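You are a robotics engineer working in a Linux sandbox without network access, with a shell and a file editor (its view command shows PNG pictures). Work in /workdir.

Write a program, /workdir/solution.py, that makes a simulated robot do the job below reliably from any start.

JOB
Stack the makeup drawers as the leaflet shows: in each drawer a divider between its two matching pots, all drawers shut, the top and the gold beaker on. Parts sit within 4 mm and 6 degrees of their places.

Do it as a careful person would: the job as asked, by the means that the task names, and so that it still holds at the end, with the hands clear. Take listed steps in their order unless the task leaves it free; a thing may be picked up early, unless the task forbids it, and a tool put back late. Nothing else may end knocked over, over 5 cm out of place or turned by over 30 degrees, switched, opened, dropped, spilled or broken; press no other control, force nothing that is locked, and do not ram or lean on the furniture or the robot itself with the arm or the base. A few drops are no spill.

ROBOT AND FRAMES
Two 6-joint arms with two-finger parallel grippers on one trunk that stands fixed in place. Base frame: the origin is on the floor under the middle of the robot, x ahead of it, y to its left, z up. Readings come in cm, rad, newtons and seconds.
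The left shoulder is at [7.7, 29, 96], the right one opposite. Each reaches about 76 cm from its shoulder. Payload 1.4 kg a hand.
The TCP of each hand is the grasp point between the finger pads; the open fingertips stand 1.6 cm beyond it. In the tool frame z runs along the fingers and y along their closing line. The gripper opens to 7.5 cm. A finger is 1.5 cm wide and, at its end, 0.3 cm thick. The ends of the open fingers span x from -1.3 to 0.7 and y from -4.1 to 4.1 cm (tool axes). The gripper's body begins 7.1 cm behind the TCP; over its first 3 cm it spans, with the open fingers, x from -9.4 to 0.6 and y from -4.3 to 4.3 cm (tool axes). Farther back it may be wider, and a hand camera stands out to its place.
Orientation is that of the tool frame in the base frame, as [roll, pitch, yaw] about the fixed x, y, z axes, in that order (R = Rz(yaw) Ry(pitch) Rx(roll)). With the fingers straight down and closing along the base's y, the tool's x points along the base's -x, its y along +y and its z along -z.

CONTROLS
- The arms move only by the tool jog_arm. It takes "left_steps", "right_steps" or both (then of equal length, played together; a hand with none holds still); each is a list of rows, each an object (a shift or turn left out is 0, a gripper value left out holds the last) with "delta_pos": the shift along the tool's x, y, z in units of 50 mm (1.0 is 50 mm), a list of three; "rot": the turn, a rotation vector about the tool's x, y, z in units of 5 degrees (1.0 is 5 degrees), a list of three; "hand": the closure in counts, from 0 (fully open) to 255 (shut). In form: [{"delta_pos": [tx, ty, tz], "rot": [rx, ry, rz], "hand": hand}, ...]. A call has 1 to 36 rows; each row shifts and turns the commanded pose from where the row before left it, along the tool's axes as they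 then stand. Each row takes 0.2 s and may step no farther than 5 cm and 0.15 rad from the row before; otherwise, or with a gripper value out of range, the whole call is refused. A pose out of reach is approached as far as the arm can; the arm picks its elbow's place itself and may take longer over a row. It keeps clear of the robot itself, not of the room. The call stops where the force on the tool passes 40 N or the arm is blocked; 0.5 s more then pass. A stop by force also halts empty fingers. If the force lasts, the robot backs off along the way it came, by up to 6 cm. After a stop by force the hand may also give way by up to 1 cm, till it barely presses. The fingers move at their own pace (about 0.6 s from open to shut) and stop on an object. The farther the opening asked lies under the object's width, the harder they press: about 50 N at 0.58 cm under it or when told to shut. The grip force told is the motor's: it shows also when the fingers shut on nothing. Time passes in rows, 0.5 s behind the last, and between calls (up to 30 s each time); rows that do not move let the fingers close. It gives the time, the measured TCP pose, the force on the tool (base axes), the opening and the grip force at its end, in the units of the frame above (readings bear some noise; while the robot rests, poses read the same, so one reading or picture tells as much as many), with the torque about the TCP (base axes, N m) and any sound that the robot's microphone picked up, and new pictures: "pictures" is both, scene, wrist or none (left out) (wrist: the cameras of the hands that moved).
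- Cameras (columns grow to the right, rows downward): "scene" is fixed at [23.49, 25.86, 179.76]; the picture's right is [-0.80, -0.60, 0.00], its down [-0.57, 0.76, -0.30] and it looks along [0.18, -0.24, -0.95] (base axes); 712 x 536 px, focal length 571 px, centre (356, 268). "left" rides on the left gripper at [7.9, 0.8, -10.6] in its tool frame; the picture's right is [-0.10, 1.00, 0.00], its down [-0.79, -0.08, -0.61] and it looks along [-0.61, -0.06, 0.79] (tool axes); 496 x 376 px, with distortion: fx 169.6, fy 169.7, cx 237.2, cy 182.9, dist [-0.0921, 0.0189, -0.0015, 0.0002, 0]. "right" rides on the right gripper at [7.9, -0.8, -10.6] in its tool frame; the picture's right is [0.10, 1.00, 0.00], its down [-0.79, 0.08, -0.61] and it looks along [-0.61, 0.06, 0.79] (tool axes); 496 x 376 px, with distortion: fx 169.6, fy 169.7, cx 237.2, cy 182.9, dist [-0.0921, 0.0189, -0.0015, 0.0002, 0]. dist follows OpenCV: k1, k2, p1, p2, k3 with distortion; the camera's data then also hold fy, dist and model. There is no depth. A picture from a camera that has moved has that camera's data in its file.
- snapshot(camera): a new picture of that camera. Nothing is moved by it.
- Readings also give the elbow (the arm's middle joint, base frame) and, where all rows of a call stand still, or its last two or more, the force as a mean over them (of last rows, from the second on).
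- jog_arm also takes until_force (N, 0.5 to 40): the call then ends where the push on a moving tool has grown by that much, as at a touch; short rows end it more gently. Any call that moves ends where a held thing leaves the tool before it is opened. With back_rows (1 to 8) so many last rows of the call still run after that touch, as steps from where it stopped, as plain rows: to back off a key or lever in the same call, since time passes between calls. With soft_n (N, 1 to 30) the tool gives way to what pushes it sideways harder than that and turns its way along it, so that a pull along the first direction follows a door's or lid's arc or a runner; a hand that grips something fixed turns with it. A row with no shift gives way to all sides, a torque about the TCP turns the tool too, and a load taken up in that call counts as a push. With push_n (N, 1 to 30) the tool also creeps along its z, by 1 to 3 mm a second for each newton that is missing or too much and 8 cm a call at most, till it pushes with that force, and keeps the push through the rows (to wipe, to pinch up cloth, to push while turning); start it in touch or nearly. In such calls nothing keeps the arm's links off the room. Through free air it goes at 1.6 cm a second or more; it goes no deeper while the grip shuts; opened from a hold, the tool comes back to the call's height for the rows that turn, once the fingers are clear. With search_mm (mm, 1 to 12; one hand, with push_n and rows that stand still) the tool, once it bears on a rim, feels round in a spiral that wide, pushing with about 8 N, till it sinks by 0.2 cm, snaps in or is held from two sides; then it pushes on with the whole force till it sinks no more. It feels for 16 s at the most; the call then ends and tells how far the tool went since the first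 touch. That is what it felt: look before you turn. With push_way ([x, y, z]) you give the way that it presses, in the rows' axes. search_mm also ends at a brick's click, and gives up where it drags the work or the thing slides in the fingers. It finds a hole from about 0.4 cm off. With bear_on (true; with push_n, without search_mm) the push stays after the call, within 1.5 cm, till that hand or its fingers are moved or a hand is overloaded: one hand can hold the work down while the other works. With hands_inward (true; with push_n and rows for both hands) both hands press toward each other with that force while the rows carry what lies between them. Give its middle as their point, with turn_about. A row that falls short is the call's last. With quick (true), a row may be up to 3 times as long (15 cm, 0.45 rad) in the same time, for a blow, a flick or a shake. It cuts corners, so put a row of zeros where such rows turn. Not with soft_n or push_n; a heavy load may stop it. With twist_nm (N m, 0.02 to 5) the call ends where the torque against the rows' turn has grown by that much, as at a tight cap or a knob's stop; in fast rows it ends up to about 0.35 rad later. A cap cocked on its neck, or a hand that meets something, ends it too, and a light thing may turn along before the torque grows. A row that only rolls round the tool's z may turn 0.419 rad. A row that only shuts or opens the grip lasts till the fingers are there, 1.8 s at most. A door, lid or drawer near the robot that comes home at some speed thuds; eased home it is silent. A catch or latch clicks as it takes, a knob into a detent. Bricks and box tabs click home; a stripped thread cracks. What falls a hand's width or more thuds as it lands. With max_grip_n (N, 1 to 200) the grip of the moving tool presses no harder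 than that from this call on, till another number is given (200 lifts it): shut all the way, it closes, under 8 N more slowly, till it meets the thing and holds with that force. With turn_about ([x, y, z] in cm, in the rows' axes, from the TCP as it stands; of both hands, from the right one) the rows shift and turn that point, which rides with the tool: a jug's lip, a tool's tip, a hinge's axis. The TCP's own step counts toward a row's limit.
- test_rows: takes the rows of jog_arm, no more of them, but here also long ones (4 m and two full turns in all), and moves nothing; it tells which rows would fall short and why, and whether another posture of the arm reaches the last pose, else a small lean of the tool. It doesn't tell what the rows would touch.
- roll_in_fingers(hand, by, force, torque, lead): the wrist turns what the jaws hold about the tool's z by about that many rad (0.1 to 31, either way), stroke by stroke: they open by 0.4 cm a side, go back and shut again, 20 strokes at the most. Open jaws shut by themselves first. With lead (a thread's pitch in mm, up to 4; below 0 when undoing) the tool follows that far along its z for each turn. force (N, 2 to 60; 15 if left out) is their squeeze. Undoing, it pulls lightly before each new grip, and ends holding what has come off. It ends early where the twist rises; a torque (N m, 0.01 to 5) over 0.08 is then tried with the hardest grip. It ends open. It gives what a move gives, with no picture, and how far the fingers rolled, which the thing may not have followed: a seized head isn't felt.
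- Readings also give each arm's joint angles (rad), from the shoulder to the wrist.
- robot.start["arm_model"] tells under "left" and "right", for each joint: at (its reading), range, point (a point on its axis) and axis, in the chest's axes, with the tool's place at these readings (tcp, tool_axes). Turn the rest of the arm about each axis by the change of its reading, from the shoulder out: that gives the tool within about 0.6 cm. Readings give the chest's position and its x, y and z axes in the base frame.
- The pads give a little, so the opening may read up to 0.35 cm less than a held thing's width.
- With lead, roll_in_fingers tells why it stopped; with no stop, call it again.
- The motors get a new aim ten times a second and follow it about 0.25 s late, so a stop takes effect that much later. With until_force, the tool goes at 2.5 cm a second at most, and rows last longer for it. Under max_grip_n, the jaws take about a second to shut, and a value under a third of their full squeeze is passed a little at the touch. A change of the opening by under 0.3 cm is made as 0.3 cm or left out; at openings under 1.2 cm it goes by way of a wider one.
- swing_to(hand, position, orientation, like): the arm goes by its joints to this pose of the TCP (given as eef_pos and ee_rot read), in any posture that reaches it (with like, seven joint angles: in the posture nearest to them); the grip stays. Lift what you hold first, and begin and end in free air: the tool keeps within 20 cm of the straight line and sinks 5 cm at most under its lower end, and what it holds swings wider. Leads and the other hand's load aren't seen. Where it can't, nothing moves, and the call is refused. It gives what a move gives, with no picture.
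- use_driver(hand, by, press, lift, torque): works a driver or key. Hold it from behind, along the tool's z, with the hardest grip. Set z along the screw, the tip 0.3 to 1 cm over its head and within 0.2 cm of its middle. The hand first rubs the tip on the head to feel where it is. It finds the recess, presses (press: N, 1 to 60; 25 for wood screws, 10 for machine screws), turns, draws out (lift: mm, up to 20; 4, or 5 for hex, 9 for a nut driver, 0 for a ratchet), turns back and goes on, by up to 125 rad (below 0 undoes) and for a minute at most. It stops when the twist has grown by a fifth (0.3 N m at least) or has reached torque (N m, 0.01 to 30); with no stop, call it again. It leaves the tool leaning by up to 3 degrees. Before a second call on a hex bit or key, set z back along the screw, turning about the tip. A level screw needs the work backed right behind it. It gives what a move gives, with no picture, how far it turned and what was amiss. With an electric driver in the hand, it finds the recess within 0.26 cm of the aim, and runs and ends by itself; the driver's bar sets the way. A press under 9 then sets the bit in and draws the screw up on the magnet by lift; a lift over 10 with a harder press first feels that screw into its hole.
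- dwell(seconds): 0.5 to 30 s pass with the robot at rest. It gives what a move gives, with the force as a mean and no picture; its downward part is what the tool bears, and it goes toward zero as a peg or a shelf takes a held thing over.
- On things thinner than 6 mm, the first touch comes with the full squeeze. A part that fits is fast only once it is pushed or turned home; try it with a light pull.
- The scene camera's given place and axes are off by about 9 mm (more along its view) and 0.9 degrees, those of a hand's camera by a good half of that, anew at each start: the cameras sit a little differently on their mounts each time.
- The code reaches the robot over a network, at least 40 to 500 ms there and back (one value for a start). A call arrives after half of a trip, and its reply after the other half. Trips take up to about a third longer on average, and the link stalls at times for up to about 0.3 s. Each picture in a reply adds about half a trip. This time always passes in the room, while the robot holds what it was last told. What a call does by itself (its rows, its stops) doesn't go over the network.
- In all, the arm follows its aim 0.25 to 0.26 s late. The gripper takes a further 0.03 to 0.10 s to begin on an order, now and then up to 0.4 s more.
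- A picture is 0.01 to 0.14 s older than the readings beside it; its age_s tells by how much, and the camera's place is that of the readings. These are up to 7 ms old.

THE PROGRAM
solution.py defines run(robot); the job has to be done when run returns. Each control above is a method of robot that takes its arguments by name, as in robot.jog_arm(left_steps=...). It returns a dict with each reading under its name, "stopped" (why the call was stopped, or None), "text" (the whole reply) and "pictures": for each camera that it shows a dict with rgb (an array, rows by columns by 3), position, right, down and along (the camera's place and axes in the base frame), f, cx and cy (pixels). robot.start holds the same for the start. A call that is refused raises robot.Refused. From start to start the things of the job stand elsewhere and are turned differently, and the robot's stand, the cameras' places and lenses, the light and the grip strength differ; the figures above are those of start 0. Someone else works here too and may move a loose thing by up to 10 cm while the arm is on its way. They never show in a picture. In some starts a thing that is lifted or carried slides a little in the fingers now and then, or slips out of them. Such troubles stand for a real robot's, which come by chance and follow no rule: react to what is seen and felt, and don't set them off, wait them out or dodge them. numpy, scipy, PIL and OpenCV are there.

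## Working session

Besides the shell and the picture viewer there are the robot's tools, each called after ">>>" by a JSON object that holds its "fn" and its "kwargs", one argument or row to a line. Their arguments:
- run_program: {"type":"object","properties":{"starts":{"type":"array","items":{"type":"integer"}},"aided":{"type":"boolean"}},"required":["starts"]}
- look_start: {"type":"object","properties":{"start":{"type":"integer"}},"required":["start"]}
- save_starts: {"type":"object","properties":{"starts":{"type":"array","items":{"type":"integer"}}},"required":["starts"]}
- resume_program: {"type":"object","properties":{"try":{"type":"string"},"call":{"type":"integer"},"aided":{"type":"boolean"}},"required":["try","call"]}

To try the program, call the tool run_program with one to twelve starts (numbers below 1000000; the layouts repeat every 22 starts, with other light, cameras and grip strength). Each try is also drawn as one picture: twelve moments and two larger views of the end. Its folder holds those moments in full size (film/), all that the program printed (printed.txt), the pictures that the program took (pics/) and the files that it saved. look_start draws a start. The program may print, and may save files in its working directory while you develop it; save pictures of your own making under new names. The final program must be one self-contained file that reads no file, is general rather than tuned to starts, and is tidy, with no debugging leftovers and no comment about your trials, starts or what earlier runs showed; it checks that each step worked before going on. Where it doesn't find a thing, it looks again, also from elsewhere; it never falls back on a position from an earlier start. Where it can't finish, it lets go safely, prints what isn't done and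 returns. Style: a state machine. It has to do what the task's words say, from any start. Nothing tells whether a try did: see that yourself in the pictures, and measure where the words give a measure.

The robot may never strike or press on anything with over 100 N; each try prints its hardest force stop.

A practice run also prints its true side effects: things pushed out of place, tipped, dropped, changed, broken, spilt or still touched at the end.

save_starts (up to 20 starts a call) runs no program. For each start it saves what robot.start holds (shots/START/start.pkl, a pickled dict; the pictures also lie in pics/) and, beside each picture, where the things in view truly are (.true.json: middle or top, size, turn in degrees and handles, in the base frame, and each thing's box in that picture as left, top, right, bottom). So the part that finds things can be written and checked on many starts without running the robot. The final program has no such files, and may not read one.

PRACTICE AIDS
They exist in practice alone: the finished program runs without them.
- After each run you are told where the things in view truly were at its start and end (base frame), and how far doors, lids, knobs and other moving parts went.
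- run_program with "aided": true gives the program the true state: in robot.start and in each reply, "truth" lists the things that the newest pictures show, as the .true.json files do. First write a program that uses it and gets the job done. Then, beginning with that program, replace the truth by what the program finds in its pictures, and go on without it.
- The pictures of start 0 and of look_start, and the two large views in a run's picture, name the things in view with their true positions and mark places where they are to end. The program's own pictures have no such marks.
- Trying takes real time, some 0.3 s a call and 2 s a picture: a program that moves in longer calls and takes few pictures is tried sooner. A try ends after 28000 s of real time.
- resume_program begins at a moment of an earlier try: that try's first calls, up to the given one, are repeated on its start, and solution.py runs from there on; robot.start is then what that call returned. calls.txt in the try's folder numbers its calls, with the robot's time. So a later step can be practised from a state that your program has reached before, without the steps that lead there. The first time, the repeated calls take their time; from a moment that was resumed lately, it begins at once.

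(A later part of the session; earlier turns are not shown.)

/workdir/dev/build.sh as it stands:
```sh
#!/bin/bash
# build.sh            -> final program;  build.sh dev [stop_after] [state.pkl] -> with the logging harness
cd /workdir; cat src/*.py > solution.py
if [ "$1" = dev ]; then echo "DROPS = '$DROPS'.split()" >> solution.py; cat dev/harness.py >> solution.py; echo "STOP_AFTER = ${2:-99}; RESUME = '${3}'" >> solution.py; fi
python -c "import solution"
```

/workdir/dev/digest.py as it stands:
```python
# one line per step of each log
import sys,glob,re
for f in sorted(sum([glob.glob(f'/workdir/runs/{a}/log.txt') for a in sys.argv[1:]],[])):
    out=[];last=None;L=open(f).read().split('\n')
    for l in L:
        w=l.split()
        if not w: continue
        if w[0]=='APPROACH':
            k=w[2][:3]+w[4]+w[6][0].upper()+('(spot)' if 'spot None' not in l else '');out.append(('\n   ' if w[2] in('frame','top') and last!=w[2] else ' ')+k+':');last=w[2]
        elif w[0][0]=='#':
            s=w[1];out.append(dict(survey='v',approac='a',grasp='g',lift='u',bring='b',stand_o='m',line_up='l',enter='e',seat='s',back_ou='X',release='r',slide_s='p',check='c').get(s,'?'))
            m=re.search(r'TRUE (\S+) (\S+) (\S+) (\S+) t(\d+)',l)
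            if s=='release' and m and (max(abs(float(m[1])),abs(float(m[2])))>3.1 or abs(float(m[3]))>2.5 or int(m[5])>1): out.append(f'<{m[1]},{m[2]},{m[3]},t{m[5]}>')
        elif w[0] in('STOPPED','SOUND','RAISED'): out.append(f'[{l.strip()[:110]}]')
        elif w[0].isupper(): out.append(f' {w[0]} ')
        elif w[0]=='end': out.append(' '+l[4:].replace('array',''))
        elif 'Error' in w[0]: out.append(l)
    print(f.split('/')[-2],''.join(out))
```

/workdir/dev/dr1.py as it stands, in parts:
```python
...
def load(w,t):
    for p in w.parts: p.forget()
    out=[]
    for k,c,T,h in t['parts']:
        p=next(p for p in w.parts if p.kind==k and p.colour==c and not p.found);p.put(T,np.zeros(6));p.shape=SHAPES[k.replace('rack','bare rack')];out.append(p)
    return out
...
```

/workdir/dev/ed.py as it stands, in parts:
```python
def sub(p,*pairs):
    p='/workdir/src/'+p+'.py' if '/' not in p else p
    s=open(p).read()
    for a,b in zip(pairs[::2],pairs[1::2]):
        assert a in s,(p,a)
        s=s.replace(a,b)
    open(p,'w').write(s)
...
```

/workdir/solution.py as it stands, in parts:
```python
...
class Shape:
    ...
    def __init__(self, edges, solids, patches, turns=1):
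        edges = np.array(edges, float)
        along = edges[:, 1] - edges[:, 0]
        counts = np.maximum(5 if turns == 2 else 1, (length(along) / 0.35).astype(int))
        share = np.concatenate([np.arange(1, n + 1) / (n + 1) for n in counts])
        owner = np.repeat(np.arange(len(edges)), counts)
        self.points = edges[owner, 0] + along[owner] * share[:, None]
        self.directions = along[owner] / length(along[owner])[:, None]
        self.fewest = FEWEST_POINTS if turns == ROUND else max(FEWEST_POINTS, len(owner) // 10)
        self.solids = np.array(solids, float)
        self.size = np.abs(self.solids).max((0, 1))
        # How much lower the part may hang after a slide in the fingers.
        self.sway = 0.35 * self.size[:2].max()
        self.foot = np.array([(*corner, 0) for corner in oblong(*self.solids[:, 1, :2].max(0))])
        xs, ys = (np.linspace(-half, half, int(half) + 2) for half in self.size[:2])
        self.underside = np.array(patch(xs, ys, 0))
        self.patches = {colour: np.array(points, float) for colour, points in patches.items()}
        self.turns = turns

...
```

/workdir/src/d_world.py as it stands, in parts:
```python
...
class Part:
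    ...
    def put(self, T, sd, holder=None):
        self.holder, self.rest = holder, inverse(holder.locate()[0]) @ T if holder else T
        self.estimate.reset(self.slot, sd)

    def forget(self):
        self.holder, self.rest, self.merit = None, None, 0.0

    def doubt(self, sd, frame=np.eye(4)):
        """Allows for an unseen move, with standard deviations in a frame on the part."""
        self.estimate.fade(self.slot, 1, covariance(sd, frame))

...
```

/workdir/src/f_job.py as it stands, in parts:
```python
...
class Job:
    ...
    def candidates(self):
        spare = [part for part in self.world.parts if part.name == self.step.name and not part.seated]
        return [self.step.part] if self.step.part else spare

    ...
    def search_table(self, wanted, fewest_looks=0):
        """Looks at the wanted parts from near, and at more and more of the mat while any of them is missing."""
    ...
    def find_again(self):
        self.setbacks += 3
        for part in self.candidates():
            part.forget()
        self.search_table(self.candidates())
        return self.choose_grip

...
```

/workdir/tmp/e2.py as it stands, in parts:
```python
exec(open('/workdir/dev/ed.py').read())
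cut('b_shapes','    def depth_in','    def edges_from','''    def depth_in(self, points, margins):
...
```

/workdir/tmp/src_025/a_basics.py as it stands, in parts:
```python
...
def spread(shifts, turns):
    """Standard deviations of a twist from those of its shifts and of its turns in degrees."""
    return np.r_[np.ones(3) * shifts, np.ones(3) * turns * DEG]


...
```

```bash
cd /workdir; cut -c1-170 runs/027_start186/log.txt | head -40; cat dev/dg.sh
```

```text
APPROACH pink drawer at 11 cm left at [37.6  22.98 74.75] lean 3 yaw -179 grip [ 3.39 -3.75  2.7 ] tilt 28 cost 1.3 spot None
 #200 approac l w1.85 Fz-1 off0.0 T@g 2.1 -3.7 53.4/-0.2 -0.2 0.3 | dr*49
 #201 approac l w1.85 Fz1 off0.2 T@g 0.3 -2.7 31.9/0.1 -0.3 0.2 | dr*44
 #202 grasp l w1.85 Fz1 off0.2 T@g 0.4 0.1 -0.1/-0.1 -0.3 -0.1 | dr*43
 #204 lift l w0.23 Fz-3 off-0.6 P@g 57.5 -324.0 -76.3/-4.0 -0.5 -0.1 hand 0.6 -0.2 1.7/-0.7 0.6 0.2 TRUE 60.8 -320.8 -75.5 -0 t3 | dr*54
 #205 bring l w0.23 Fz3 off-0.8 P@g 0.3 -3.3 86.8/0.0 -0.3 -0.0 hand 0.2 -0.2 2.4/-0.6 0.5 0.2 TRUE -0.8 -2.8 86.5 -0 t1 | dr*54 fr53
 #206 line_up l w0.23 Fz0 off-0.7 P@g -1.9 -4.5 51.5/-0.1 4.9 0.0 TRUE -1.7 -4.8 50.5 -0 t5 | dr*54 fr48
 #207 enter l w0.23 Fz1 off0.1 P@g 0.4 -3.2 30.1/-0.1 0.3 -0.0 TRUE -0.8 -2.8 28.5 -0 t1 | dr*54 fr49 dr32
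 #208 seat l w0.23 Fz3 off0.5 P@g 0.3 -3.0 1.9/0.1 0.6 -0.2 TRUE 0.2 -2.8 1.5 -0 t1 | fr44 dr*67
 #209 slide_s l w0.23 Fz1 off0.0 P@g -0.4 -0.4 1.8/-0.1 0.1 -0.1 TRUE -0.8 0.2 0.5 -0 t1 | fr49 dr*70
 #211 release l w1.35 Fz-1 off0.1 P@g -1.0 -0.0 4.3/-0.3 1.8 0.5 TRUE -0.8 0.2 0.5 -0 t0 | fr57 dr*59
APPROACH white divider at 11 cm right at [ 55.43 -26.47  75.17] lean 1 yaw -89 grip [ 0.   -0.58  3.11] tilt 10 cost 2.1 spot None
 #213 approac r w1.95 Fz-0 off0.4 T@g 4.9 2.2 55.1/-0.0 -0.5 -0.1 | di*56
 #214 approac r w1.95 Fz0 off0.3 T@g 0.5 -2.4 32.3/-0.3 0.0 -0.0 | fr33 di*53
 #215 grasp r w1.95 Fz1 off0.5 T@g 0.5 -1.4 1.2/0.0 0.0 0.1 | di*39
 #217 lift r w0.31 Fz-2 off-0.3 P@g -117.7 170.0 -74.9/0.2 0.5 91.2 hand -1.3 0.1 0.9/-0.1 -0.3 0.1 TRUE -117.1 168.0 -73.3 92 t0 | fr31 di*49
 #218 bring r w0.31 Fz-2 off0.2 P@g 2.5 -0.4 66.0/-0.3 -0.1 0.3 hand -1.5 0.0 0.7/0.1 -0.2 0.0 TRUE 1.9 -1.0 66.7 -0 t1 | di*54 dr57
 #219 line_up r w0.31 Fz0 off-0.1 P@g -0.4 -0.1 38.6/-3.8 -0.0 0.1 TRUE -0.1 -0.0 39.7 -0 t4 | dr59 di*55
 #220 line_up r w0.31 Fz-1 off-0.1 P@g -0.4 -0.0 39.6/-3.8 0.2 0.0 TRUE -0.1 -0.0 39.7 -0 t4 | dr59 di*54
 #221 line_up r w0.31 Fz0 off0.2 P@g 0.2 -0.7 38.8/-4.0 -0.0 0.1 TRUE -0.1 -0.0 39.7 -0 t5 | dr56 di*56
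 #222 enter r w0.31 Fz-1 off-0.1 P@g -0.0 1.1 18.5/0.1 -0.2 0.3 TRUE -0.1 -0.0 19.7 -0 t1 | dr59 di*49
 #223 enter r w0.31 Fz-0 off0.4 P@g 0.5 1.4 6.3/0.2 -0.4 0.2 TRUE 0.8 1.0 7.7 -0 t1 | dr61
 #224 seat r w0.31 Fz4 off0.9 P@g 0.2 1.4 0.3/0.1 -0.2 0.2 TRUE 0.8 1.0 1.7 -0 t1 | dr60
 #226 release r w1.51 Fz-1 off-0.2 P@g 0.5 1.3 0.4/0.3 -0.1 -0.1 TRUE 0.8 1.0 0.7 -0 t0 | dr56 di*56
end cpu 8 site (array([ 43.5, -10. ]), 180)
#!/bin/bash
# digest without the steps that went plainly
python /workdir/dev/digest.py "$@" | sed -E 's/ ?[a-z]{3}[0-9]+[LR]:a{2,3}g{1,2}u{1,2}b(l{1,5}es{0,5}p{0,2}r|mmr)( |$)/ /g; s/ +/ /g' | awk '/^0/{printf "\n%s",$0;next}{printf "%s",$0}' | sed -E 's/ +/ /g' | cut -c1-${W:-600}; echo
```

```bash
cd /workdir; cat > /tmp/e.py <<'EOF'
exec(open('/workdir/dev/ed.py').read())
sub('f_job', '''        for part in self.candidates():
            part.forget()
        self.search_table(self.candidates())
''', '''        for part in self.candidates():
            part.lose_sight()
        self.search_table(self.candidates())
''')
sub('d_world', '''    def doubt(self, sd, frame=np.eye(4)):
''', '''    def lose_sight(self):
        """Forgets a part on the table. One that was on the tower is suspected there, in any attitude."""
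        if self.holder:
            self.fell_from, self.merit = self.pose, 0.0
            self.put(self.pose, spread(0.5, 4))
        else:
            self.forget()

    def doubt(self, sd, frame=np.eye(4)):
''')
EOF
python /tmp/e.py; cat dev/ed.py | head -20; grep -n "" runs/026_start186/log.txt | cut -c1-200 | head -90
```

```text
def sub(p,*pairs):
    p='/workdir/src/'+p+'.py' if '/' not in p else p
    s=open(p).read()
    for a,b in zip(pairs[::2],pairs[1::2]):
        assert a in s,(p,a)
        s=s.replace(a,b)
    open(p,'w').write(s)
def cut(p,a,b,new):
    p='/workdir/src/'+p+'.py'
    s=open(p).read();i=s.index(a);j=s.index(b,i) if b else len(s)
    open(p,'w').write(s[:i]+new+s[j:])
1:APPROACH pink drawer at 11 cm left at [37.6  22.98 74.75] lean 3 yaw -179 grip [ 3.39 -3.75  2.7 ] tilt 28 cost 1.3 spot None
2: #200 approac l w1.85 Fz-0 off0.0 T@g 2.9 -5.5 55.1/-0.0 -0.1 -0.4 | dr*51
3: #201 approac l w1.85 Fz1 off0.2 T@g -0.4 -2.0 32.4/-0.2 -0.5 -0.1 | dr*51
4: #202 grasp l w1.85 Fz1 off0.2 T@g 0.4 -0.7 -0.5/-0.1 0.1 0.1 | dr*48
5: #204 lift l w0.23 Fz-3 off-0.5 P@g 55.1 -325.5 -76.3/-3.2 -0.2 1.4 hand -0.1 -0.0 2.5/-0.3 0.6 -0.3 TRUE 61.7 -322.8 -76.5 1 t3 | dr*61
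6: #205 bring l w0.23 Fz4 off0.4 P@g 3.1 -30.5 65.3/-4.3 -19.3 5.0 hand 0.4 -0.4 3.4/-1.2 21.9 -0.9 TRUE -1.6 -69.9 43.5 7 t31 | dr*11 fr14 fr19 dr28 ba8 dr26
7:FIND_TOWER 
8: #206 find_to l w0.23 Fz-2 off-0.2 P@g 8.9 -25.1 67.3/-4.3 -21.0 4.4 TRUE 7.7 -43.4 52.5 8 t32 | dr*48 fr23 fr20 dr18 ba16 dr10
9: #207 find_to l w0.23 Fz-0 off-0.9 P@g 4.0 3.1 75.7/0.3 -2.8 -1.6 TRUE 4.5 -10.5 64.5 0 t12 | dr*58 fr22 dr28
10: #208 find_to l w0.23 Fz-1 off-0.9 P@g 2.4 -2.2 66.8/0.2 -0.6 -0.3 TRUE 2.7 -15.7 55.5 1 t9 | dr*62 fr21 dr29
11: #209 line_up l w0.23 Fz-3 off-0.5 P@g -0.2 -4.1 54.6/0.5 -4.9 0.2 TRUE -1.2 -17.9 42.5 2 t14 | dr*57 fr24 ba34
12: #210 line_up l w0.23 Fz0 off-0.2 P@g 1.9 -3.0 53.4/0.2 -4.9 -0.3 TRUE 0.7 -16.8 40.5 2 t14 | dr*58 fr24 dr30 ba31
13: #211 line_up l w0.23 Fz-0 off-0.4 P@g 2.0 -3.1 53.6/0.2 -4.8 -0.3 TRUE 0.7 -16.8 41.5 2 t14 | dr*57 fr23 dr34 ba33
14: #212 enter l w0.23 Fz2 off1.1 P@g -5.0 3.4 44.1/1.8 1.8 0.2 TRUE -0.8 -14.9 33.5 1 t7 | fr33 dr*57 ba32
15: #213 back_ou l w0.23 Fz-2 off-1.4 P@g -2.7 2.1 50.3/1.1 1.3 0.0 hand 2.2 -0.2 2.8/-0.8 24.3 0.0 TRUE -0.9 -12.9 34.5 1 t8 | dr*56 fr24
16: #214 line_up l w0.23 Fz-0 off-0.3 P@g 0.8 -4.0 53.4/0.2 -4.5 0.3 TRUE -5.1 -14.0 32.5 0 t13 | dr*54 fr23 dr34
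17: #215 line_up l w0.23 Fz-0 off-0.3 P@g 0.9 -3.8 53.5/0.1 -4.8 0.1 TRUE -4.1 -14.0 32.5 0 t14 | dr*55 fr24 dr32 ba33
18: #216 line_up l w0.23 Fz-0 off-0.3 P@g 0.9 -3.7 53.4/0.2 -4.8 0.2 TRUE -5.3 -14.0 32.5 1 t14 | dr*55 fr24 dr33 ba35
19: #217 enter l w0.23 Fz2 off1.1 P@g -5.0 3.0 42.8/1.8 1.8 0.2 TRUE -1.1 -13.9 32.5 0 t7 | fr36 dr*56
20: #218 back_ou l w0.23 Fz-3 off-1.6 P@g -2.2 2.2 47.2/0.8 1.1 -0.2 hand 1.6 -0.1 3.4/-0.7 24.4 0.1 TRUE -1.2 -12.9 32.5 0 t8 | dr*52 fr31 ba33 dr35
21: #219 line_up l w0.23 Fz-2 off-0.4 P@g -0.5 -2.5 51.8/0.7 -4.6 0.0 TRUE -4.1 -14.0 31.5 0 t13 | dr*53 fr22
22: #220 line_up l w0.23 Fz-2 off-0.6 P@g 2.2 -3.7 52.3/0.2 -5.1 0.1 TRUE -4.3 -14.0 30.5 1 t14 | dr*56 fr24 ba35
23: #221 enter l w0.23 Fz1 off0.1 P@g 6.0 -0.1 30.5/-0.1 -0.1 -0.9 TRUE -1.2 -11.9 16.5 0 t9 | dr*56 fr32 ba26
24: #222 seat l w0.23 Fz6 off1.6 P@g 7.3 -0.1 22.3/-0.1 3.8 -0.3 TRUE -0.2 -11.8 1.5 0 t6 | fr31 dr*10 ba30
25: #223 seat l w0.23 Fz9 off2.3 P@g 6.9 2.1 14.4/-0.1 1.2 -0.9 TRUE -0.2 -10.8 0.5 0 t4 | fr24 dr*64 fr28 ba21 dr31
26: #224 seat l w0.23 Fz12 off2.8 P@g 6.5 2.8 14.1/0.2 1.3 -1.5 TRUE -0.2 -11.8 0.5 0 t3 | fr25 dr*63 ba23
27: #225 back_ou l w0.23 Fz-2 off-1.5 P@g 1.4 1.8 39.6/-0.8 -2.5 -2.4 hand -5.2 -0.3 11.7/0.4 25.6 0.6 TRUE -1.5 -19.9 28.5 1 t4 | dr*18 fr16 ba17
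28: #226 line_up l w0.23 Fz-2 off-1.4 P@g 5.8 -0.5 47.3/-1.4 -6.7 -2.4 TRUE -1.5 -16.9 45.5 0 t5 | dr*22 fr16 fr35 dr33 ba15
29:SET_ASIDE 
30: #227 bring l w0.23 Fz2 off-0.5 P@g 4.2 -3.5 15.4/-0.8 -1.9 0.1 hand -0.0 -0.5 15.2/0.3 30.1 0.5 | dr*47 fr18
31: #228 stand_o l w0.23 Fz-0 off-0.5 P@g 1.5 -0.1 8.4/-0.4 -0.0 -0.1 | dr*44 fr30
32: #229 stand_o l w0.23 Fz3 off-0.1 P@g -4.2 5.2 0.8/1.0 1.5 -0.1 | dr*49 fr36
33: #231 release l w1.33 Fz-1 off-0.5 P@g -1.9 4.5 0.1/0.1 -0.2 0.1 | dr*59 fr16
34:APPROACH pink drawer at 11 cm right at [43.19  7.05 74.81] lean 0 yaw -180 grip [ 3.38 -3.75  2.81] tilt 19 cost 1.1 spot None
35: #233 approac r w1.87 Fz1 off0.6 T@g -8.3 5.4 56.1/0.2 -0.6 -0.0 | dr*57 fr11 dr32 ba22
36: #234 approac r w1.87 Fz0 off0.2 T@g -0.7 3.2 32.4/0.0 -0.7 0.0 | dr*55 fr31 dr33 ba22
37: #235 approac r w1.87 Fz-1 off0.1 T@g -0.2 0.8 34.3/0.1 -0.1 0.4 | dr*56 fr34 ba26
38: #236 grasp r w1.87 Fz0 off0.7 T@g 0.5 0.6 1.7/-0.2 0.3 0.0 | dr*53 ba28
39: #238 lift r w0.26 Fz-2 off-0.8 P@g 8.8 -161.2 -79.7/0.7 -0.6 0.4 hand -0.5 0.3 1.6/0.5 0.1 0.2 TRUE 5.4 -176.8 -84.5 3 t1 | dr*55 fr38 dr32 ba22
40: #239 bring r w0.26 Fz0 off-0.1 P@g -1.5 -1.9 71.9/0.2 0.3 0.5 hand -0.6 0.2 1.8/0.6 0.2 0.3 TRUE -5.8 -17.1 65.5 2 t0 | dr*48 fr25 fr32 ba18
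41: #240 line_up r w0.23 Fz1 off-0.2 P@g 0.0 -6.2 44.0/0.1 3.1 0.7 TRUE -1.7 -19.9 40.5 2 t3 | dr*25 fr28 ba18
42: #241 line_up r w0.23 Fz-0 off-0.3 P@g -0.9 -3.4 50.9/-0.1 5.0 0.2 TRUE -2.6 -18.0 46.5 1 t5 | dr*53 fr22 ba19
43: #242 line_up r w0.23 Fz-1 off-0.0 P@g -0.8 -3.3 49.9/0.0 5.0 0.2 TRUE -2.6 -18.0 46.5 1 t5 | dr*52 fr23 ba21
44: #243 line_up r w0.23 Fz-2 off-0.0 P@g -2.2 -3.9 51.5/0.1 5.0 0.1 TRUE -3.6 -19.0 47.5 1 t5 | dr*53 fr27 ba20
45: #244 enter r w0.23 Fz-0 off0.3 P@g 2.7 -2.9 28.4/-0.1 -0.6 -0.1 TRUE -0.5 -17.9 25.5 0 t1 | dr*54 fr26 ba16
46: #245 seat r w0.26 Fz5 off1.2 P@g 2.9 -3.0 7.8/-0.3 -0.1 -0.1 TRUE -0.1 -15.8 4.5 0 t1 | fr27 dr*42 fr33 ba18
47: #246 seat r w0.26 Fz8 off1.8 P@g 3.7 -3.5 8.1/-0.4 -0.2 0.2 TRUE 0.9 -15.8 3.5 0 t0 | fr27 dr*42 fr32 ba24
48: #247 seat r w0.26 Fz11 off2.4 P@g 2.9 -4.3 7.0/-0.3 -0.5 0.6 TRUE -0.1 -14.8 3.5 0 t1 | fr21 dr*42 fr33 ba32
49: #248 back_ou r w0.23 Fz-2 off-0.5 P@g 3.0 -3.8 50.3/-0.1 -1.0 0.6 hand 1.0 0.2 4.6/1.0 3.6 0.4 TRUE -1.1 -18.9 44.5 1 t1 | dr*49 fr22 ba17
50: #249 line_up r w0.23 Fz-1 off-0.3 P@g -1.4 -3.6 50.8/0.2 4.3 0.0 TRUE -3.0 -18.9 46.5 0 t4 | dr*47 fr33 ba31
51: #250 enter r w0.23 Fz-1 off0.3 P@g 2.6 -2.3 27.9/0.2 -0.5 -0.3 TRUE -1.0 -17.9 23.5 0 t1 | dr*49 fr29
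52: #251 seat r w0.26 Fz6 off1.4 P@g 0.4 -4.8 8.7/-0.3 0.8 0.1 TRUE -1.0 -18.9 1.5 0 t1 | fr20 dr*46 ba34
53: #252 seat r w0.26 Fz8 off1.9 P@g -0.1 -5.0 9.6/-0.9 0.8 0.4 TRUE -1.0 -17.9 1.5 0 t1 | fr24 dr*45 ba32
54: #253 seat r w0.26 Fz12 off2.6 P@g -0.5 -4.6 9.0/-0.5 0.9 0.5 TRUE -1.0 -17.9 1.5 0 t0 | fr20 dr*43 fr34 ba31
55: #254 back_ou r w0.23 Fz-2 off-0.6 P@g -0.8 -2.9 51.2/-0.3 0.2 0.5 hand 1.2 0.2 4.1/0.8 4.1 0.2 TRUE -0.9 -19.9 46.5 0 t1 | dr*47 fr17 ba17
56: #255 line_up r w0.23 Fz-0 off-0.3 P@g -2.2 -3.8 51.2/0.0 4.7 -0.0 TRUE -0.9 -20.9 46.5 0 t5 | dr*48 fr23 ba20
57: #256 enter r w0.23 Fz0 off0.2 P@g 2.0 -3.9 27.4/-0.1 -0.2 0.0 TRUE 1.1 -20.8 23.5 0 t1 | dr*48 fr25
58: #257 seat r w0.26 Fz8 off1.4 P@g -0.3 -5.4 9.3/-0.3 1.1 0.2 TRUE -1.0 -18.9 1.5 0 t1 | fr22 dr*45 ba33
59: #258 seat r w0.26 Fz8 off1.9 P@g -0.1 -5.6 9.6/-0.8 0.8 0.5 TRUE -1.0 -18.9 1.5 0 t1 | fr23 dr*46 ba33
60: #259 seat r w0.26 Fz12 off2.6 P@g -0.6 -5.0 9.1/-0.9 1.1 0.6 TRUE -1.0 -18.9 1.5 0 t1 | fr18 dr*45 fr34 ba31
61: #260 back_ou r w0.23 Fz-2 off-0.5 P@g 0.2 -1.6 51.9/-0.7 -0.1 0.5 hand 1.2 0.2 3.9/0.7 5.4 0.0 TRUE -0.9 -20.9 46.5 0 t1 | dr*50 fr20 fr35 ba21
62: #261 line_up r w0.23 Fz-0 off-0.3 P@g -2.2 -2.1 52.3/-0.2 4.8 -0.2 TRUE -1.7 -20.9 46.5 -1 t5 | dr*51 fr17 ba25
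63: #262 line_up r w0.23 Fz-2 off0.2 P@g -2.5 -2.9 53.6/-0.2 4.9 -0.1 TRUE -1.7 -21.9 48.5 -1 t5 | dr*52 fr26 ba33
64: #263 enter r w0.26 Fz4 off1.9 P@g -9.0 -9.9 45.7/-1.2 3.6 -0.1 TRUE -2.5 -27.9 38.5 -1 t4 | dr*51 fr27 ba35
65: #264 back_ou r w0.23 Fz-2 off-0.5 P@g -9.6 -9.8 55.0/-1.1 3.8 0.1 hand 0.3 0.2 5.4/0.7 5.0 0.1 TRUE -2.0 -29.9 50.5 -2 t4 | dr*56 fr24 ba32
66: #265 line_up r w0.23 Fz0 off-0.2 P@g -5.1 -4.9 52.3/-0.3 5.2 -0.1 TRUE 1.9 -25.8 48.5 -2 t5 | dr*57 fr28 ba23
67: #266 line_up r w0.23 Fz-0 off-0.2 P@g -1.8 -1.6 51.9/0.2 5.2 -0.0 TRUE 2.4 -22.8 47.5 -3 t5 | dr*56 fr15 fr35 ba21
68: #267 line_up r w0.23 Fz-1 off0.1 P@g -1.4 -4.1 51.9/0.0 4.7 0.1 TRUE 1.4 -24.8 47.5 -3 t4 | dr*57 fr25 ba24
69: #268 enter r w0.26 Fz4 off1.9 P@g -6.1 -10.4 45.6/-1.3 2.8 0.4 TRUE -2.1 -26.9 39.5 -2 t3 | dr*55 fr25
70: #269 back_ou r w0.23 Fz-1 off-0.7 P@g -6.2 -8.8 52.5/-1.0 2.8 0.2 hand -0.0 0.3 5.9/0.6 4.9 0.1 TRUE -2.0 -27.9 48.5 -2 t3 | dr*56 fr26 ba26
71:SET_ASIDE 
72: #270 bring r w0.23 Fz-0 off0.2 P@g 0.7 -2.6 19.0/-0.1 -0.1 0.1 hand 0.1 0.4 6.1/0.6 5.1 0.1 | dr*58 fr35 ba28
73: #271 stand_o r w0.23 Fz-1 off0.1 P@g 0.0 1.9 8.6/-0.1 0.1 -0.1 | dr*57 fr46 ba30
74: #272 stand_o r w0.23 Fz1 off0.6 P@g -0.7 1.4 -0.9/-0.0 0.1 -0.2 | dr*57 ba25
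75: #274 release r w1.35 Fz-1 off-0.3 P@g 2.0 1.1 -0.2/0.1 -0.1 -0.1 | dr*56 fr38 ba28
76:APPROACH wood frame at 10 cm right at [ 43.56 -10.12  85.49] lean 2 yaw 178 grip [0.7  3.95 3.42] tilt 10 cost 0.0 spot None
77: #275 approac r w1.74 Fz0 off0.1 T@g 3.2 -2.1 51.4/0.7 0.5 0.4 | fr*23 fr30 ba12 dr35 po18
78: #276 approac r w1.74 Fz0 off0.4 T@g 1.7 -2.5 34.1/-0.4 0.1 0.3 | fr*24 fr25 ba10 po19 di30
79:FIND_AGAIN 
80: #279 find_ag r w7.49 Fz-1 off0.4 | fr39 dr7 po2 po2 fr*-0 di2 dr30
81: #280 find_ag r w7.49 Fz2 off0.3 | fr26 dr2 fr*0 po2 po1 di1
82: #283 find_ag l w7.49 Fz-0 off-0.4 | 
83: #284 find_ag l w7.49 Fz1 off-0.4 | fr33 dr8 po2 di-1 po2
84: #286 find_ag r w7.49 Fz0 off0.3 | 
85: #287 find_ag r w7.49 Fz-1 off0.4 | 
86: #289 find_ag l w7.49 Fz0 off-0.3 | 
87: #290 find_ag l w7.49 Fz1 off-0.6 | fr33 dr20
88: #292 find_ag r w7.49 Fz0 off0.1 | fr22 dr2 po3 po2 di1 fr*0
89: #294 find_ag l w7.49 Fz1 off-0.3 | fr*2
90: #297 find_ag r w7.49 Fz-1 off0.3 | 
```

```bash
cd /workdir; sed -n 325,380p src/e_plan.py; cat src/c_arm.py | sed -n 95,235p
```

```text
    def lookout(self, points, weights, visited):
        """The arm and the new tool pose that show these points best from near, and which of them they show."""
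        costs, shown = [], []
        for arm in self.world.arms:
            local = carry(inverse(LOOKOUTS @ arm.mount), points)
            aside, down, ahead = np.abs(local[..., 0]), local[..., 1], local[..., 2]
            past_fingers = down < ahead * np.where(aside > 0.55 * ahead, 0.3, -0.25)
            shown.append(past_fingers * (aside < 1.1 * ahead) * (down > -0.9 * ahead)
                         * np.clip((NEAR - 2 - length(local)) / 8, 0, 1))
            places = LOOKOUTS[:, :3, 3]
            been = (length(places[:, None] - np.reshape(visited, (-1, 3))) < 8).any(1)
            costs.append(0.1 * self.reach_cost(arm, LOOKOUTS, 0) + 0.004 * length(places - arm.tool[:3, 3])
                         + np.where(been | ~shown[-1].any(1), np.inf, -shown[-1] @ weights))
        for side, index in cheapest(np.array(costs), 400):
            if overlap(carry(LOOKOUTS[index], hand_points(FULL_OPENING)), self.obstacles(None), 3) < -4:
                return self.world.arms[side], LOOKOUTS[index], shown[side][index] > 0
        return None

    def glance(self, arm, view, hover, visited):
        """A new tool pose near one over the tower, from which the camera sees much of it past the load."""
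        goals, load = pose(hover[:3, :3], hover[:3, 3] + GLANCES), arm.held
        mount = inverse(arm.tool) @ arm.camera()[0]
        frame = [step.part for step in self.steps if step.done and step.kind in ('base', 'frame', 'top')][-1]
        points = carry(inverse(goals @ mount) @ frame.pose, frame.shape.points)
        to_load = inverse(load.relative) @ mount
        hidden = load.shape.hides(carry(to_load, points).reshape(-1, 3), to_load[:3, 3], 0.4).reshape(len(goals), -1)
        shown = (view.shows(points) & ~hidden).mean(1)
        been = (length(goals[:, None, :3, 3] - np.reshape(visited, (-1, 3))) < 5).any(1)
        cost = np.where(been | (arm.angles_for(goals)[1] < 0.04), np.inf, 0.02 * length(GLANCES) - np.sqrt(shown))
        return goals[cost.argmin()] if np.isfinite(cost).any() else None

    def path(self, arm, goal, clearance=1.8):
        """Tool poses from where an arm is to a goal, carrying its load just over all that lies between."""
        start = arm.tool
        first, last = arm.linkage.solve(start)[0], arm.linkage.solve(goal)[0]
        count = int(max(np.abs(last - first).max() / 0.1, length(goal[:3, 3] - start[:3, 3]) / 2.2)) + 1
        ramp = np.r_[0, 0.1, 0.4, 0.9:count + 0.1, count + 0.4, count + 0.7, count + 0.8]
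        shares = ramp / ramp[-1]
        tools = np.array([arm.linkage.forward(first + (last - first) * share)[0] for share in shares])
        tools[:, 2, 3] = start[2, 3] + (goal[2, 3] - start[2, 3]) * shares
        points = hand_points(arm.opening)
        if arm.held:
            points = np.vstack([points, carry(arm.held.relative, arm.held.shape.underside)])
            clearance += arm.held.shape.sway
        way = np.r_[0, np.cumsum(length(np.diff(carry(tools, points[::20]), axis=0)).max(-1))]
        slopes = 0.8 * np.clip(np.abs(way - way[:, None]) - 2.5, 0, None)
        for _ in range(2):
            needed = overlap(carry(tools, points), self.obstacles(arm.held), 1.2) + clearance
            tools = arm.nearest(raised(tools, np.clip((needed - slopes).max(1), 0, None)))
        return line(start, tools[0], 1.0) + list(tools) + line(tools[-1], goal, 1.0)



class Arm:
    """One arm: sends it rows, and tells where its tool and camera truly are."""

    USUAL_ANGLES = np.array([0, 0.55, -0.2, -0.55, 0, 0])
    USUAL_FRICTION = np.array([0.14, 0.4, 0.16, 0.17, 0.24, 0.16]) * DEG
    PLAY = 0.125 * DEG

    def __init__(self, robot, side, estimate):
        self.robot, self.side, self.estimate = robot, side, estimate
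        self.linkage = Linkage(robot.start, side)
        # Joint errors are an offset, a gain and a ripple, plus a drift that changes with each move.
        self.joint_slot = estimate.add(np.r_[2, 2, 2, 2.5, 2.5, 2.5, [1.2] * 6, [0.3] * 12] * DEG)
        self.drift_slot = estimate.add(np.full(6, 0.1 * DEG))
        self.foot_slot = estimate.add(spread(0.8, 0.5))
        self.mount_slot = estimate.add(spread(1.0, 0.4))
        self.reading = self.aim = self.pose_in(robot.start)
        self.angles = self.linkage.solve(self.reading)[0]
        self.opening = robot.start[side + '_width']
        self.mount = inverse(self.reading) @ View(robot.start['pictures'][side]).told
        self.lag = 0.0
        self.sag, self.friction = 0.25 * DEG * np.eye(6)[1], self.USUAL_FRICTION
        self.held = None

    def pose_in(self, reply):
        rotation = Rotation.from_euler('xyz', reply[self.side + '_ee_rot']).as_matrix()
        return pose(rotation, reply[self.side + '_eef_pos'])

    def joint_terms(self, angles):
        return np.stack([np.ones_like(angles), angles - self.USUAL_ANGLES, np.sin(2 * angles), np.cos(2 * angles)], -2)

    def joint_errors(self, angles):
        mean = self.estimate.mean
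        smooth = (self.joint_terms(angles) * mean[self.joint_slot].reshape(4, 6)).sum(-2)
        return smooth + mean[self.drift_slot] + self.lag * np.eye(6)[0]

    def foot_error(self):
        foot = pose(place=self.linkage.foot)
        return foot @ from_twist(self.estimate.mean[self.foot_slot]) @ inverse(foot)

    def locate(self):
        """The true pose of the tool, and its Jacobian in the filter."""
        T, twists = self.linkage.forward(self.angles + self.joint_errors(self.angles))
        by_term = np.hstack([twists * terms for terms in self.joint_terms(self.angles)])
        jacobian = self.estimate.jacobian(self.joint_slot, by_term)
        jacobian[:, self.drift_slot], jacobian[:, self.foot_slot] = twists, adjoint(pose(place=self.linkage.foot))
        return self.foot_error() @ T, jacobian

    @property
    def tool(self):
        return self.locate()[0]

    @property
    def borne(self):
        """Whether something holds the tool up above its commanded height."""
        return self.reading[2, 3] > self.aim[2, 3] + 1.0

    def camera(self):
        T, jacobian = self.locate()
        T = T @ self.mount @ from_twist(self.estimate.mean[self.mount_slot])
        jacobian[:, self.mount_slot] = adjoint(T)
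        return T, jacobian

    def angles_for(self, goals):
        """What the joints read when the tool is truly at the goals, and the slack to the limits of reach."""
        true, spare = self.linkage.solve(inverse(self.foot_error()) @ goals)
        angles = true - self.joint_errors(true - self.joint_errors(true))
        low, high = self.linkage.limits.T
        return angles, np.minimum(np.minimum(angles - low, high - angles).min(-1), spare / 12)

    def highest(self, goal, height, slack=0.0):
        """The goal raised by this height, or by as much of it as the arm can reach."""
        goals = raised(goal, np.linspace(0, height, 11))
        return goals[max(np.sum(self.angles_for(goals)[1] > slack) - 1, 0)]

    def nearest(self, goals):
        """The tool poses that the arm comes to where it is sent to the goals, with its joints inside their ranges."""
        angles = self.linkage.within_limits(self.angles_for(goals)[0], 0.03)
        return self.foot_error() @ [self.linkage.forward(row)[0] for row in angles + self.joint_errors(angles)]

    def take_in(self, reply):
        self.reading = self.pose_in(reply)
        self.opening = reply[self.side + '_width']
        angles = self.linkage.solve(self.reading)[0]
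        keep = np.exp(-np.abs(angles - self.angles).sum() / 0.6)
        jitter = np.hypot([0.06, 0.04, 0.04, 0.05, 0.05, 0.08], 0.1 * (1 - keep)) * DEG
        self.estimate.fade(self.drift_slot, 0.8 * keep, np.diag(jitter ** 2))
        self.lag = np.clip(self.lag - (angles[0] - self.angles[0]), -self.PLAY, self.PLAY)
        self.angles = angles

    def play(self, aims, opening=None, look=False, **options):
        """Runs through commanded poses, a row or more for each. Returns the last reply."""
        rows = []
        for far in list(aims) + [aims[-1]] * look:
            for aim in line(self.aim, far, 4.5, 0.14):
                twist = to_twist(inverse(self.aim) @ aim)
                rows.append({'delta_pos': (twist[:3] / 5).tolist(), 'rot': (twist[3:] / DEG / 5).tolist()})
                self.aim = aim
        if opening is not None:
            rows[0]['hand'] = int(round(255 * (1 - min(opening, FULL_OPENING) / FULL_OPENING)))
        while rows:
            now, rows = rows[:36], rows[36:]
            if look and not rows:
                options['pictures'] = 'wrist'
            reply = self.robot.jog_arm(**{self.side + '_steps': now}, **options)
            self.take_in(reply)
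            if reply['stopped']:
                self.aim = self.reading
                raise Stopped(reply['stopped'])
            if 'out of reach' in reply['text']:
                self.aim = self.linkage.forward(self.angles - self.sag)[0]
                raise Stopped('a row fell short')
        return reply

    def follow(self, goals, learn=0.35, **options):
        """Moves the tool through true poses, leading each joint by its sag, friction and play.

        In free air the given share of the miss at the end is learnt; in touch it should be 0.
        """
        angles, slack = self.angles_for(np.array(goals))
        if slack[-1] < -0.02 or slack.min() < -0.2:
            raise Stopped('out of reach')
        ways = np.tanh(np.diff(angles, axis=0, prepend=[self.angles]) * len(goals) / (0.1 * DEG))
        angles[:, 0] += np.abs(ways[:, 0]) * self.lag + ways[:, 0] * self.PLAY
        leads = self.linkage.within_limits(angles - self.sag + ways * self.friction, 0.01)
        reply = self.play([self.linkage.forward(row)[0] for row in leads], **options)
        if learn and self.tool[2, 3] > goals[-1][2, 3] + 1.3 and reply[self.side + '_contact_force'][2] > 7:
            raise Stopped('something is in the way')
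        miss = np.clip(self.angles - angles[-1], -2.5 * DEG, 2.5 * DEG) * (not self.borne)
        self.sag = self.sag + learn * miss
        self.friction = np.clip(self.friction - min(learn, 1 - learn) / 3 * miss * ways[-1],
                                0.6 * self.USUAL_FRICTION, 2 * self.USUAL_FRICTION)
        return reply

    def grip(self, opening, **options):
        return self.play([self.aim], opening=opening, **options)
```

```bash
cd /workdir; dev/build.sh dev 12 /workdir/runs/025_start186/state11_198.pkl; sed -i 's/self.sway = 0.35 \*/self.sway = 0 */' solution.py; grep -n "self.sway" solution.py
```

```text
200:        self.sway = 0 * self.size[:2].max()
```

>>> {"fn": "resume_program", "kwargs": {
  "try": "025_start186",
  "call": 198,
  "aided": true
}}

```text
start 186: the program ran to its end; ended at 676 s after 14 calls; force stops 0; side effects: none; picture: runs/028_start186/film.png
truly, at the start (base frame, cm): drawer tower base middle [50.9, -14.5, 78.1], turned 87.0 degrees; makeup drawer middle [50.3, 24.6, 76.6], turned -89.0 degrees; drawer divider middle [55.4, -27.8, 76.7], turned -89.0 degrees; face balm pot middle [39.6, -25.2, 76.1], turned -143.0 degrees; face balm pot middle [46.4, -33.9, 76.1], turned -89.0 degrees; stacking frame middle [65.0, 7.6, 77.5], turned 112.0 degrees; makeup drawer middle [51.4, 7.1, 76.6], turned -89.0 degrees; drawer divider middle [55.4, -31.8, 76.7], turned -89.0 degrees; eye shadow pot middle [39.5, -41.0, 76.1], turned -89.0 degrees; eye shadow pot middle [46.3, -26.9, 76.1], turned -89.0 degrees; stacking frame middle [34.3, 9.8, 77.5], turned -16.0 degrees; makeup drawer middle [38.4, 22.5, 76.6], turned -180.0 degrees; drawer divider middle [55.5, -35.8, 76.7], turned -89.0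 degrees; lip balm pot middle [39.4, -34.0, 76.1], turned -89.0 degrees; lip balm pot middle [46.5, -40.9, 76.1], turned -89.0 degrees; tower top middle [63.6, 24.8, 76.7], turned -89.0 degrees
truly, at the end (base frame, cm): drawer tower base middle [43.9, -11.0, 78.1], turned 179.0 degrees; makeup drawer middle [44.0, -10.0, 78.3], turned 179.0 degrees; drawer divider middle [55.4, -27.7, 76.7], turned -89.0 degrees; stacking frame middle [43.8, -11.1, 83.3], turned 179.0 degrees; makeup drawer middle [43.9, -10.0, 82.9], turned 179.0 degrees; stacking frame middle [43.8, -11.1, 87.9], turned 179.0 degrees; makeup drawer middle [43.9, -10.0, 87.5], turned 179.0 degrees; lip balm pot middle [39.4, -34.0, 76.1], turned -89.0 degrees; lip balm pot middle [46.5, -40.9, 76.1], turned -89.0 degrees; tower top middle [63.6, 24.8, 76.7], turned -89.0 degrees; brush beaker middle [43.2, -48.5, 78.3], turned -89.0 degrees; green felt board middle [51.6, -11.9, 74.4], turned -89.0 degrees; divider holder middle [55.4, -31.7, 75.4], turned -89.0 degrees; leaflet middle [82.7, -6.2, 87.3], turned -91.0 degrees
```

```bash
cd /workdir; cut -c1-170 runs/028_start186/log.txt | head -9; ls runs/025_start186/*.pkl runs/026_start186/*.pkl; python - <<'EOF'
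import pickle,numpy as np
np.set_printoptions(precision=1,suppress=True,linewidth=200)
for r in ('026','027','028'):
    T,C=pickle.load(open(f'/workdir/runs/{r}_start186/trace.pkl','rb'))
    for n,name,k,rep in C:
        if n==205:
            print(r,len(k['left_steps']),rep['t'],rep['left_eef_pos'],rep['left_contact_force'],rep['left_width'], rep['text'][:200].replace('\n',' | '))
            print(np.array([s['delta_pos'] for s in k['left_steps']]).T*5)
EOF
```

```text
APPROACH pink drawer at 11 cm left at [37.6  22.98 74.75] lean 3 yaw -179 grip [ 3.39 -3.75  2.7 ] tilt 28 cost 1.3 spot None
 #200 approac l w1.85 Fz-0 off-0.0 T@g 2.5 -3.3 53.1/-0.1 -0.2 0.2 | dr*49
 #201 approac l w1.85 Fz1 off0.2 T@g -0.5 -3.0 32.4/-0.2 0.0 0.3 | dr*44
 #202 grasp l w1.85 Fz1 off0.2 T@g 0.1 -0.2 -0.6/-0.0 -0.0 -0.1 | dr*41
 #204 lift l w0.23 Fz-2 off-0.6 P@g 56.4 -325.1 -77.2/-4.4 -0.6 0.6 hand -0.1 -0.2 0.5/-1.3 0.5 0.1 TRUE 58.8 -321.8 -76.5 -0 t3 | dr*54
 #205 bring l w0.23 Fz-0 off-0.5 P@g 0.6 -3.4 70.0/0.1 -0.3 -0.2 hand -0.7 -0.3 1.5/-1.2 0.2 0.2 TRUE -0.8 -2.8 68.5 -0 t1 | dr*54 fr57
 #206 line_up l w0.23 Fz0 off-0.8 P@g -2.5 -5.8 48.4/-0.4 4.7 0.3 TRUE -2.7 -5.8 46.5 -0 t5 | dr*54 fr49 dr33
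 #207 line_up l w0.23 Fz-4 off-0.8 P@g -2.8 -3.0 53.9/0.1 5.4 -0.2 TRUE -2.8 -2.9 52.5 -0 t5 | dr*54 fr52 dr25
 #208 enter l w0.23 Fz1 off-0.0 P@g 0.3 -4.4 27.3/-0.2 0.3 0.1 TRUE 0.3 -4.8 26.5 -0 t1 | dr*51 fr52
runs/025_start186/state00_13.pkl
runs/025_start186/state01_24.pkl
runs/025_start186/state02_38.pkl
runs/025_start186/state03_55.pkl
runs/025_start186/state04_67.pkl
runs/025_start186/state05_81.pkl
runs/025_start186/state06_119.pkl
runs/025_start186/state07_144.pkl
runs/025_start186/state08_157.pkl
runs/025_start186/state09_171.pkl
runs/025_start186/state10_184.pkl
runs/025_start186/state11_198.pkl
runs/025_start186/trace.pkl
runs/026_start186/state11_198.pkl
runs/026_start186/trace.pkl
026 26 653.4 [40.93, -4.9, 97.11] [2.3, 0.2, 4.0] 0.23 t: 653.4 | left_eef_pos: [40.93, -4.9, 97.11] | left_ee_rot: [3.14, 0.552, -3.058] | left_contact_force: [2.3, 0.2, 4.0] | left_ft_torque: [0.17, -0.22, 0.26] | left_width: 0.23 | left_gripper_force: 52.1 | left_jo
[[ 0.4 -0.  -0.2 -0.5 -0.8 -1.5 -1.4 -1.2 -1.1 -1.  -0.9 -0.7 -0.6 -0.4 -1.1 -0.9 -0.1  0.1  0.2  0.7  0.8  0.5  0.3  0.1 -0.2  0. ]
 [-0.1  0.1 -0.3 -0.5 -0.8 -1.7 -1.7 -1.8 -1.9 -1.9 -2.  -2.  -2.  -2.  -2.1 -2.1 -2.  -2.  -1.9 -1.8 -1.7 -0.8 -0.5 -0.2  0.4  0. ]
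 [ 0.2 -0.1  0.1  0.   0.  -0.  -0.1 -0.2 -0.2 -0.3 -0.4 -0.4 -0.5 -0.6 -2.1 -2.  -0.8 -0.9 -0.9 -0.3 -0.3 -0.1 -0.1 -0.1  0.4  0. ]]
027 27 653.8 [40.45, -7.41, 98.11] [4.6, -7.0, 3.2] 0.23 t: 653.8 | left_eef_pos: [40.45, -7.41, 98.11] | left_ee_rot: [-3.042, 0.51, -3.053] | left_contact_force: [4.6, -7.0, 3.2] | left_ft_torque: [0.14, 0.08, 0.04] | left_width: 0.23 | left_gripper_force: 50.5 | left_
[[-0.3 -0.3  0.3 -0.2 -0.5 -0.9 -1.2 -1.3 -1.4 -1.2 -1.1 -0.9 -0.8 -0.7 -0.7 -1.2 -1.  -0.1  0.   0.2  0.8  0.9  0.5  0.4  0.1 -0.1 -0. ]
 [-0.  -0.   0.1 -0.2 -0.5 -0.8 -1.6 -1.7 -1.8 -1.9 -2.  -2.  -2.  -2.1 -2.1 -2.1 -2.1 -2.  -1.9 -1.9 -1.7 -1.6 -0.8 -0.5 -0.1  0.4  0. ]
 [-0.5 -0.5  0.2  0.1  0.  -0.   0.7  0.1 -0.2 -0.3 -0.3 -0.4 -0.5 -0.6 -1.  -2.3 -2.1 -0.9 -1.  -1.  -0.3 -0.3 -0.1  0.  -0.1  0.4  0. ]]
028 26 653.8 [40.35, -7.46, 96.27] [1.5, -1.5, -0.3] 0.23 t: 653.8 | left_eef_pos: [40.35, -7.46, 96.27] | left_ee_rot: [-3.03, 0.505, -3.058] | left_contact_force: [1.5, -1.5, -0.3] | left_ft_torque: [0.05, 0.06, 0.01] | left_width: 0.23 | left_gripper_force: 50.9 | left
[[ 0.4 -0.  -0.1 -0.5 -0.8 -1.5 -1.4 -1.2 -1.1 -1.  -0.9 -0.7 -0.6 -0.5 -1.2 -0.9 -0.1  0.   0.2  0.7  0.8  0.5  0.3  0.1 -0.2  0. ]
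 [-0.   0.1 -0.3 -0.5 -0.8 -1.6 -1.7 -1.8 -1.9 -1.9 -2.  -2.  -2.  -2.  -2.1 -2.1 -2.  -2.  -1.9 -1.8 -1.7 -0.8 -0.5 -0.2  0.4  0. ]
 [ 0.2 -0.1  0.1  0.   0.  -0.  -0.1 -0.2 -0.2 -0.3 -0.3 -0.4 -0.5 -0.6 -2.1 -1.9 -0.8 -0.8 -0.9 -0.2 -0.2 -0.1 -0.  -0.1  0.3  0. ]]
```

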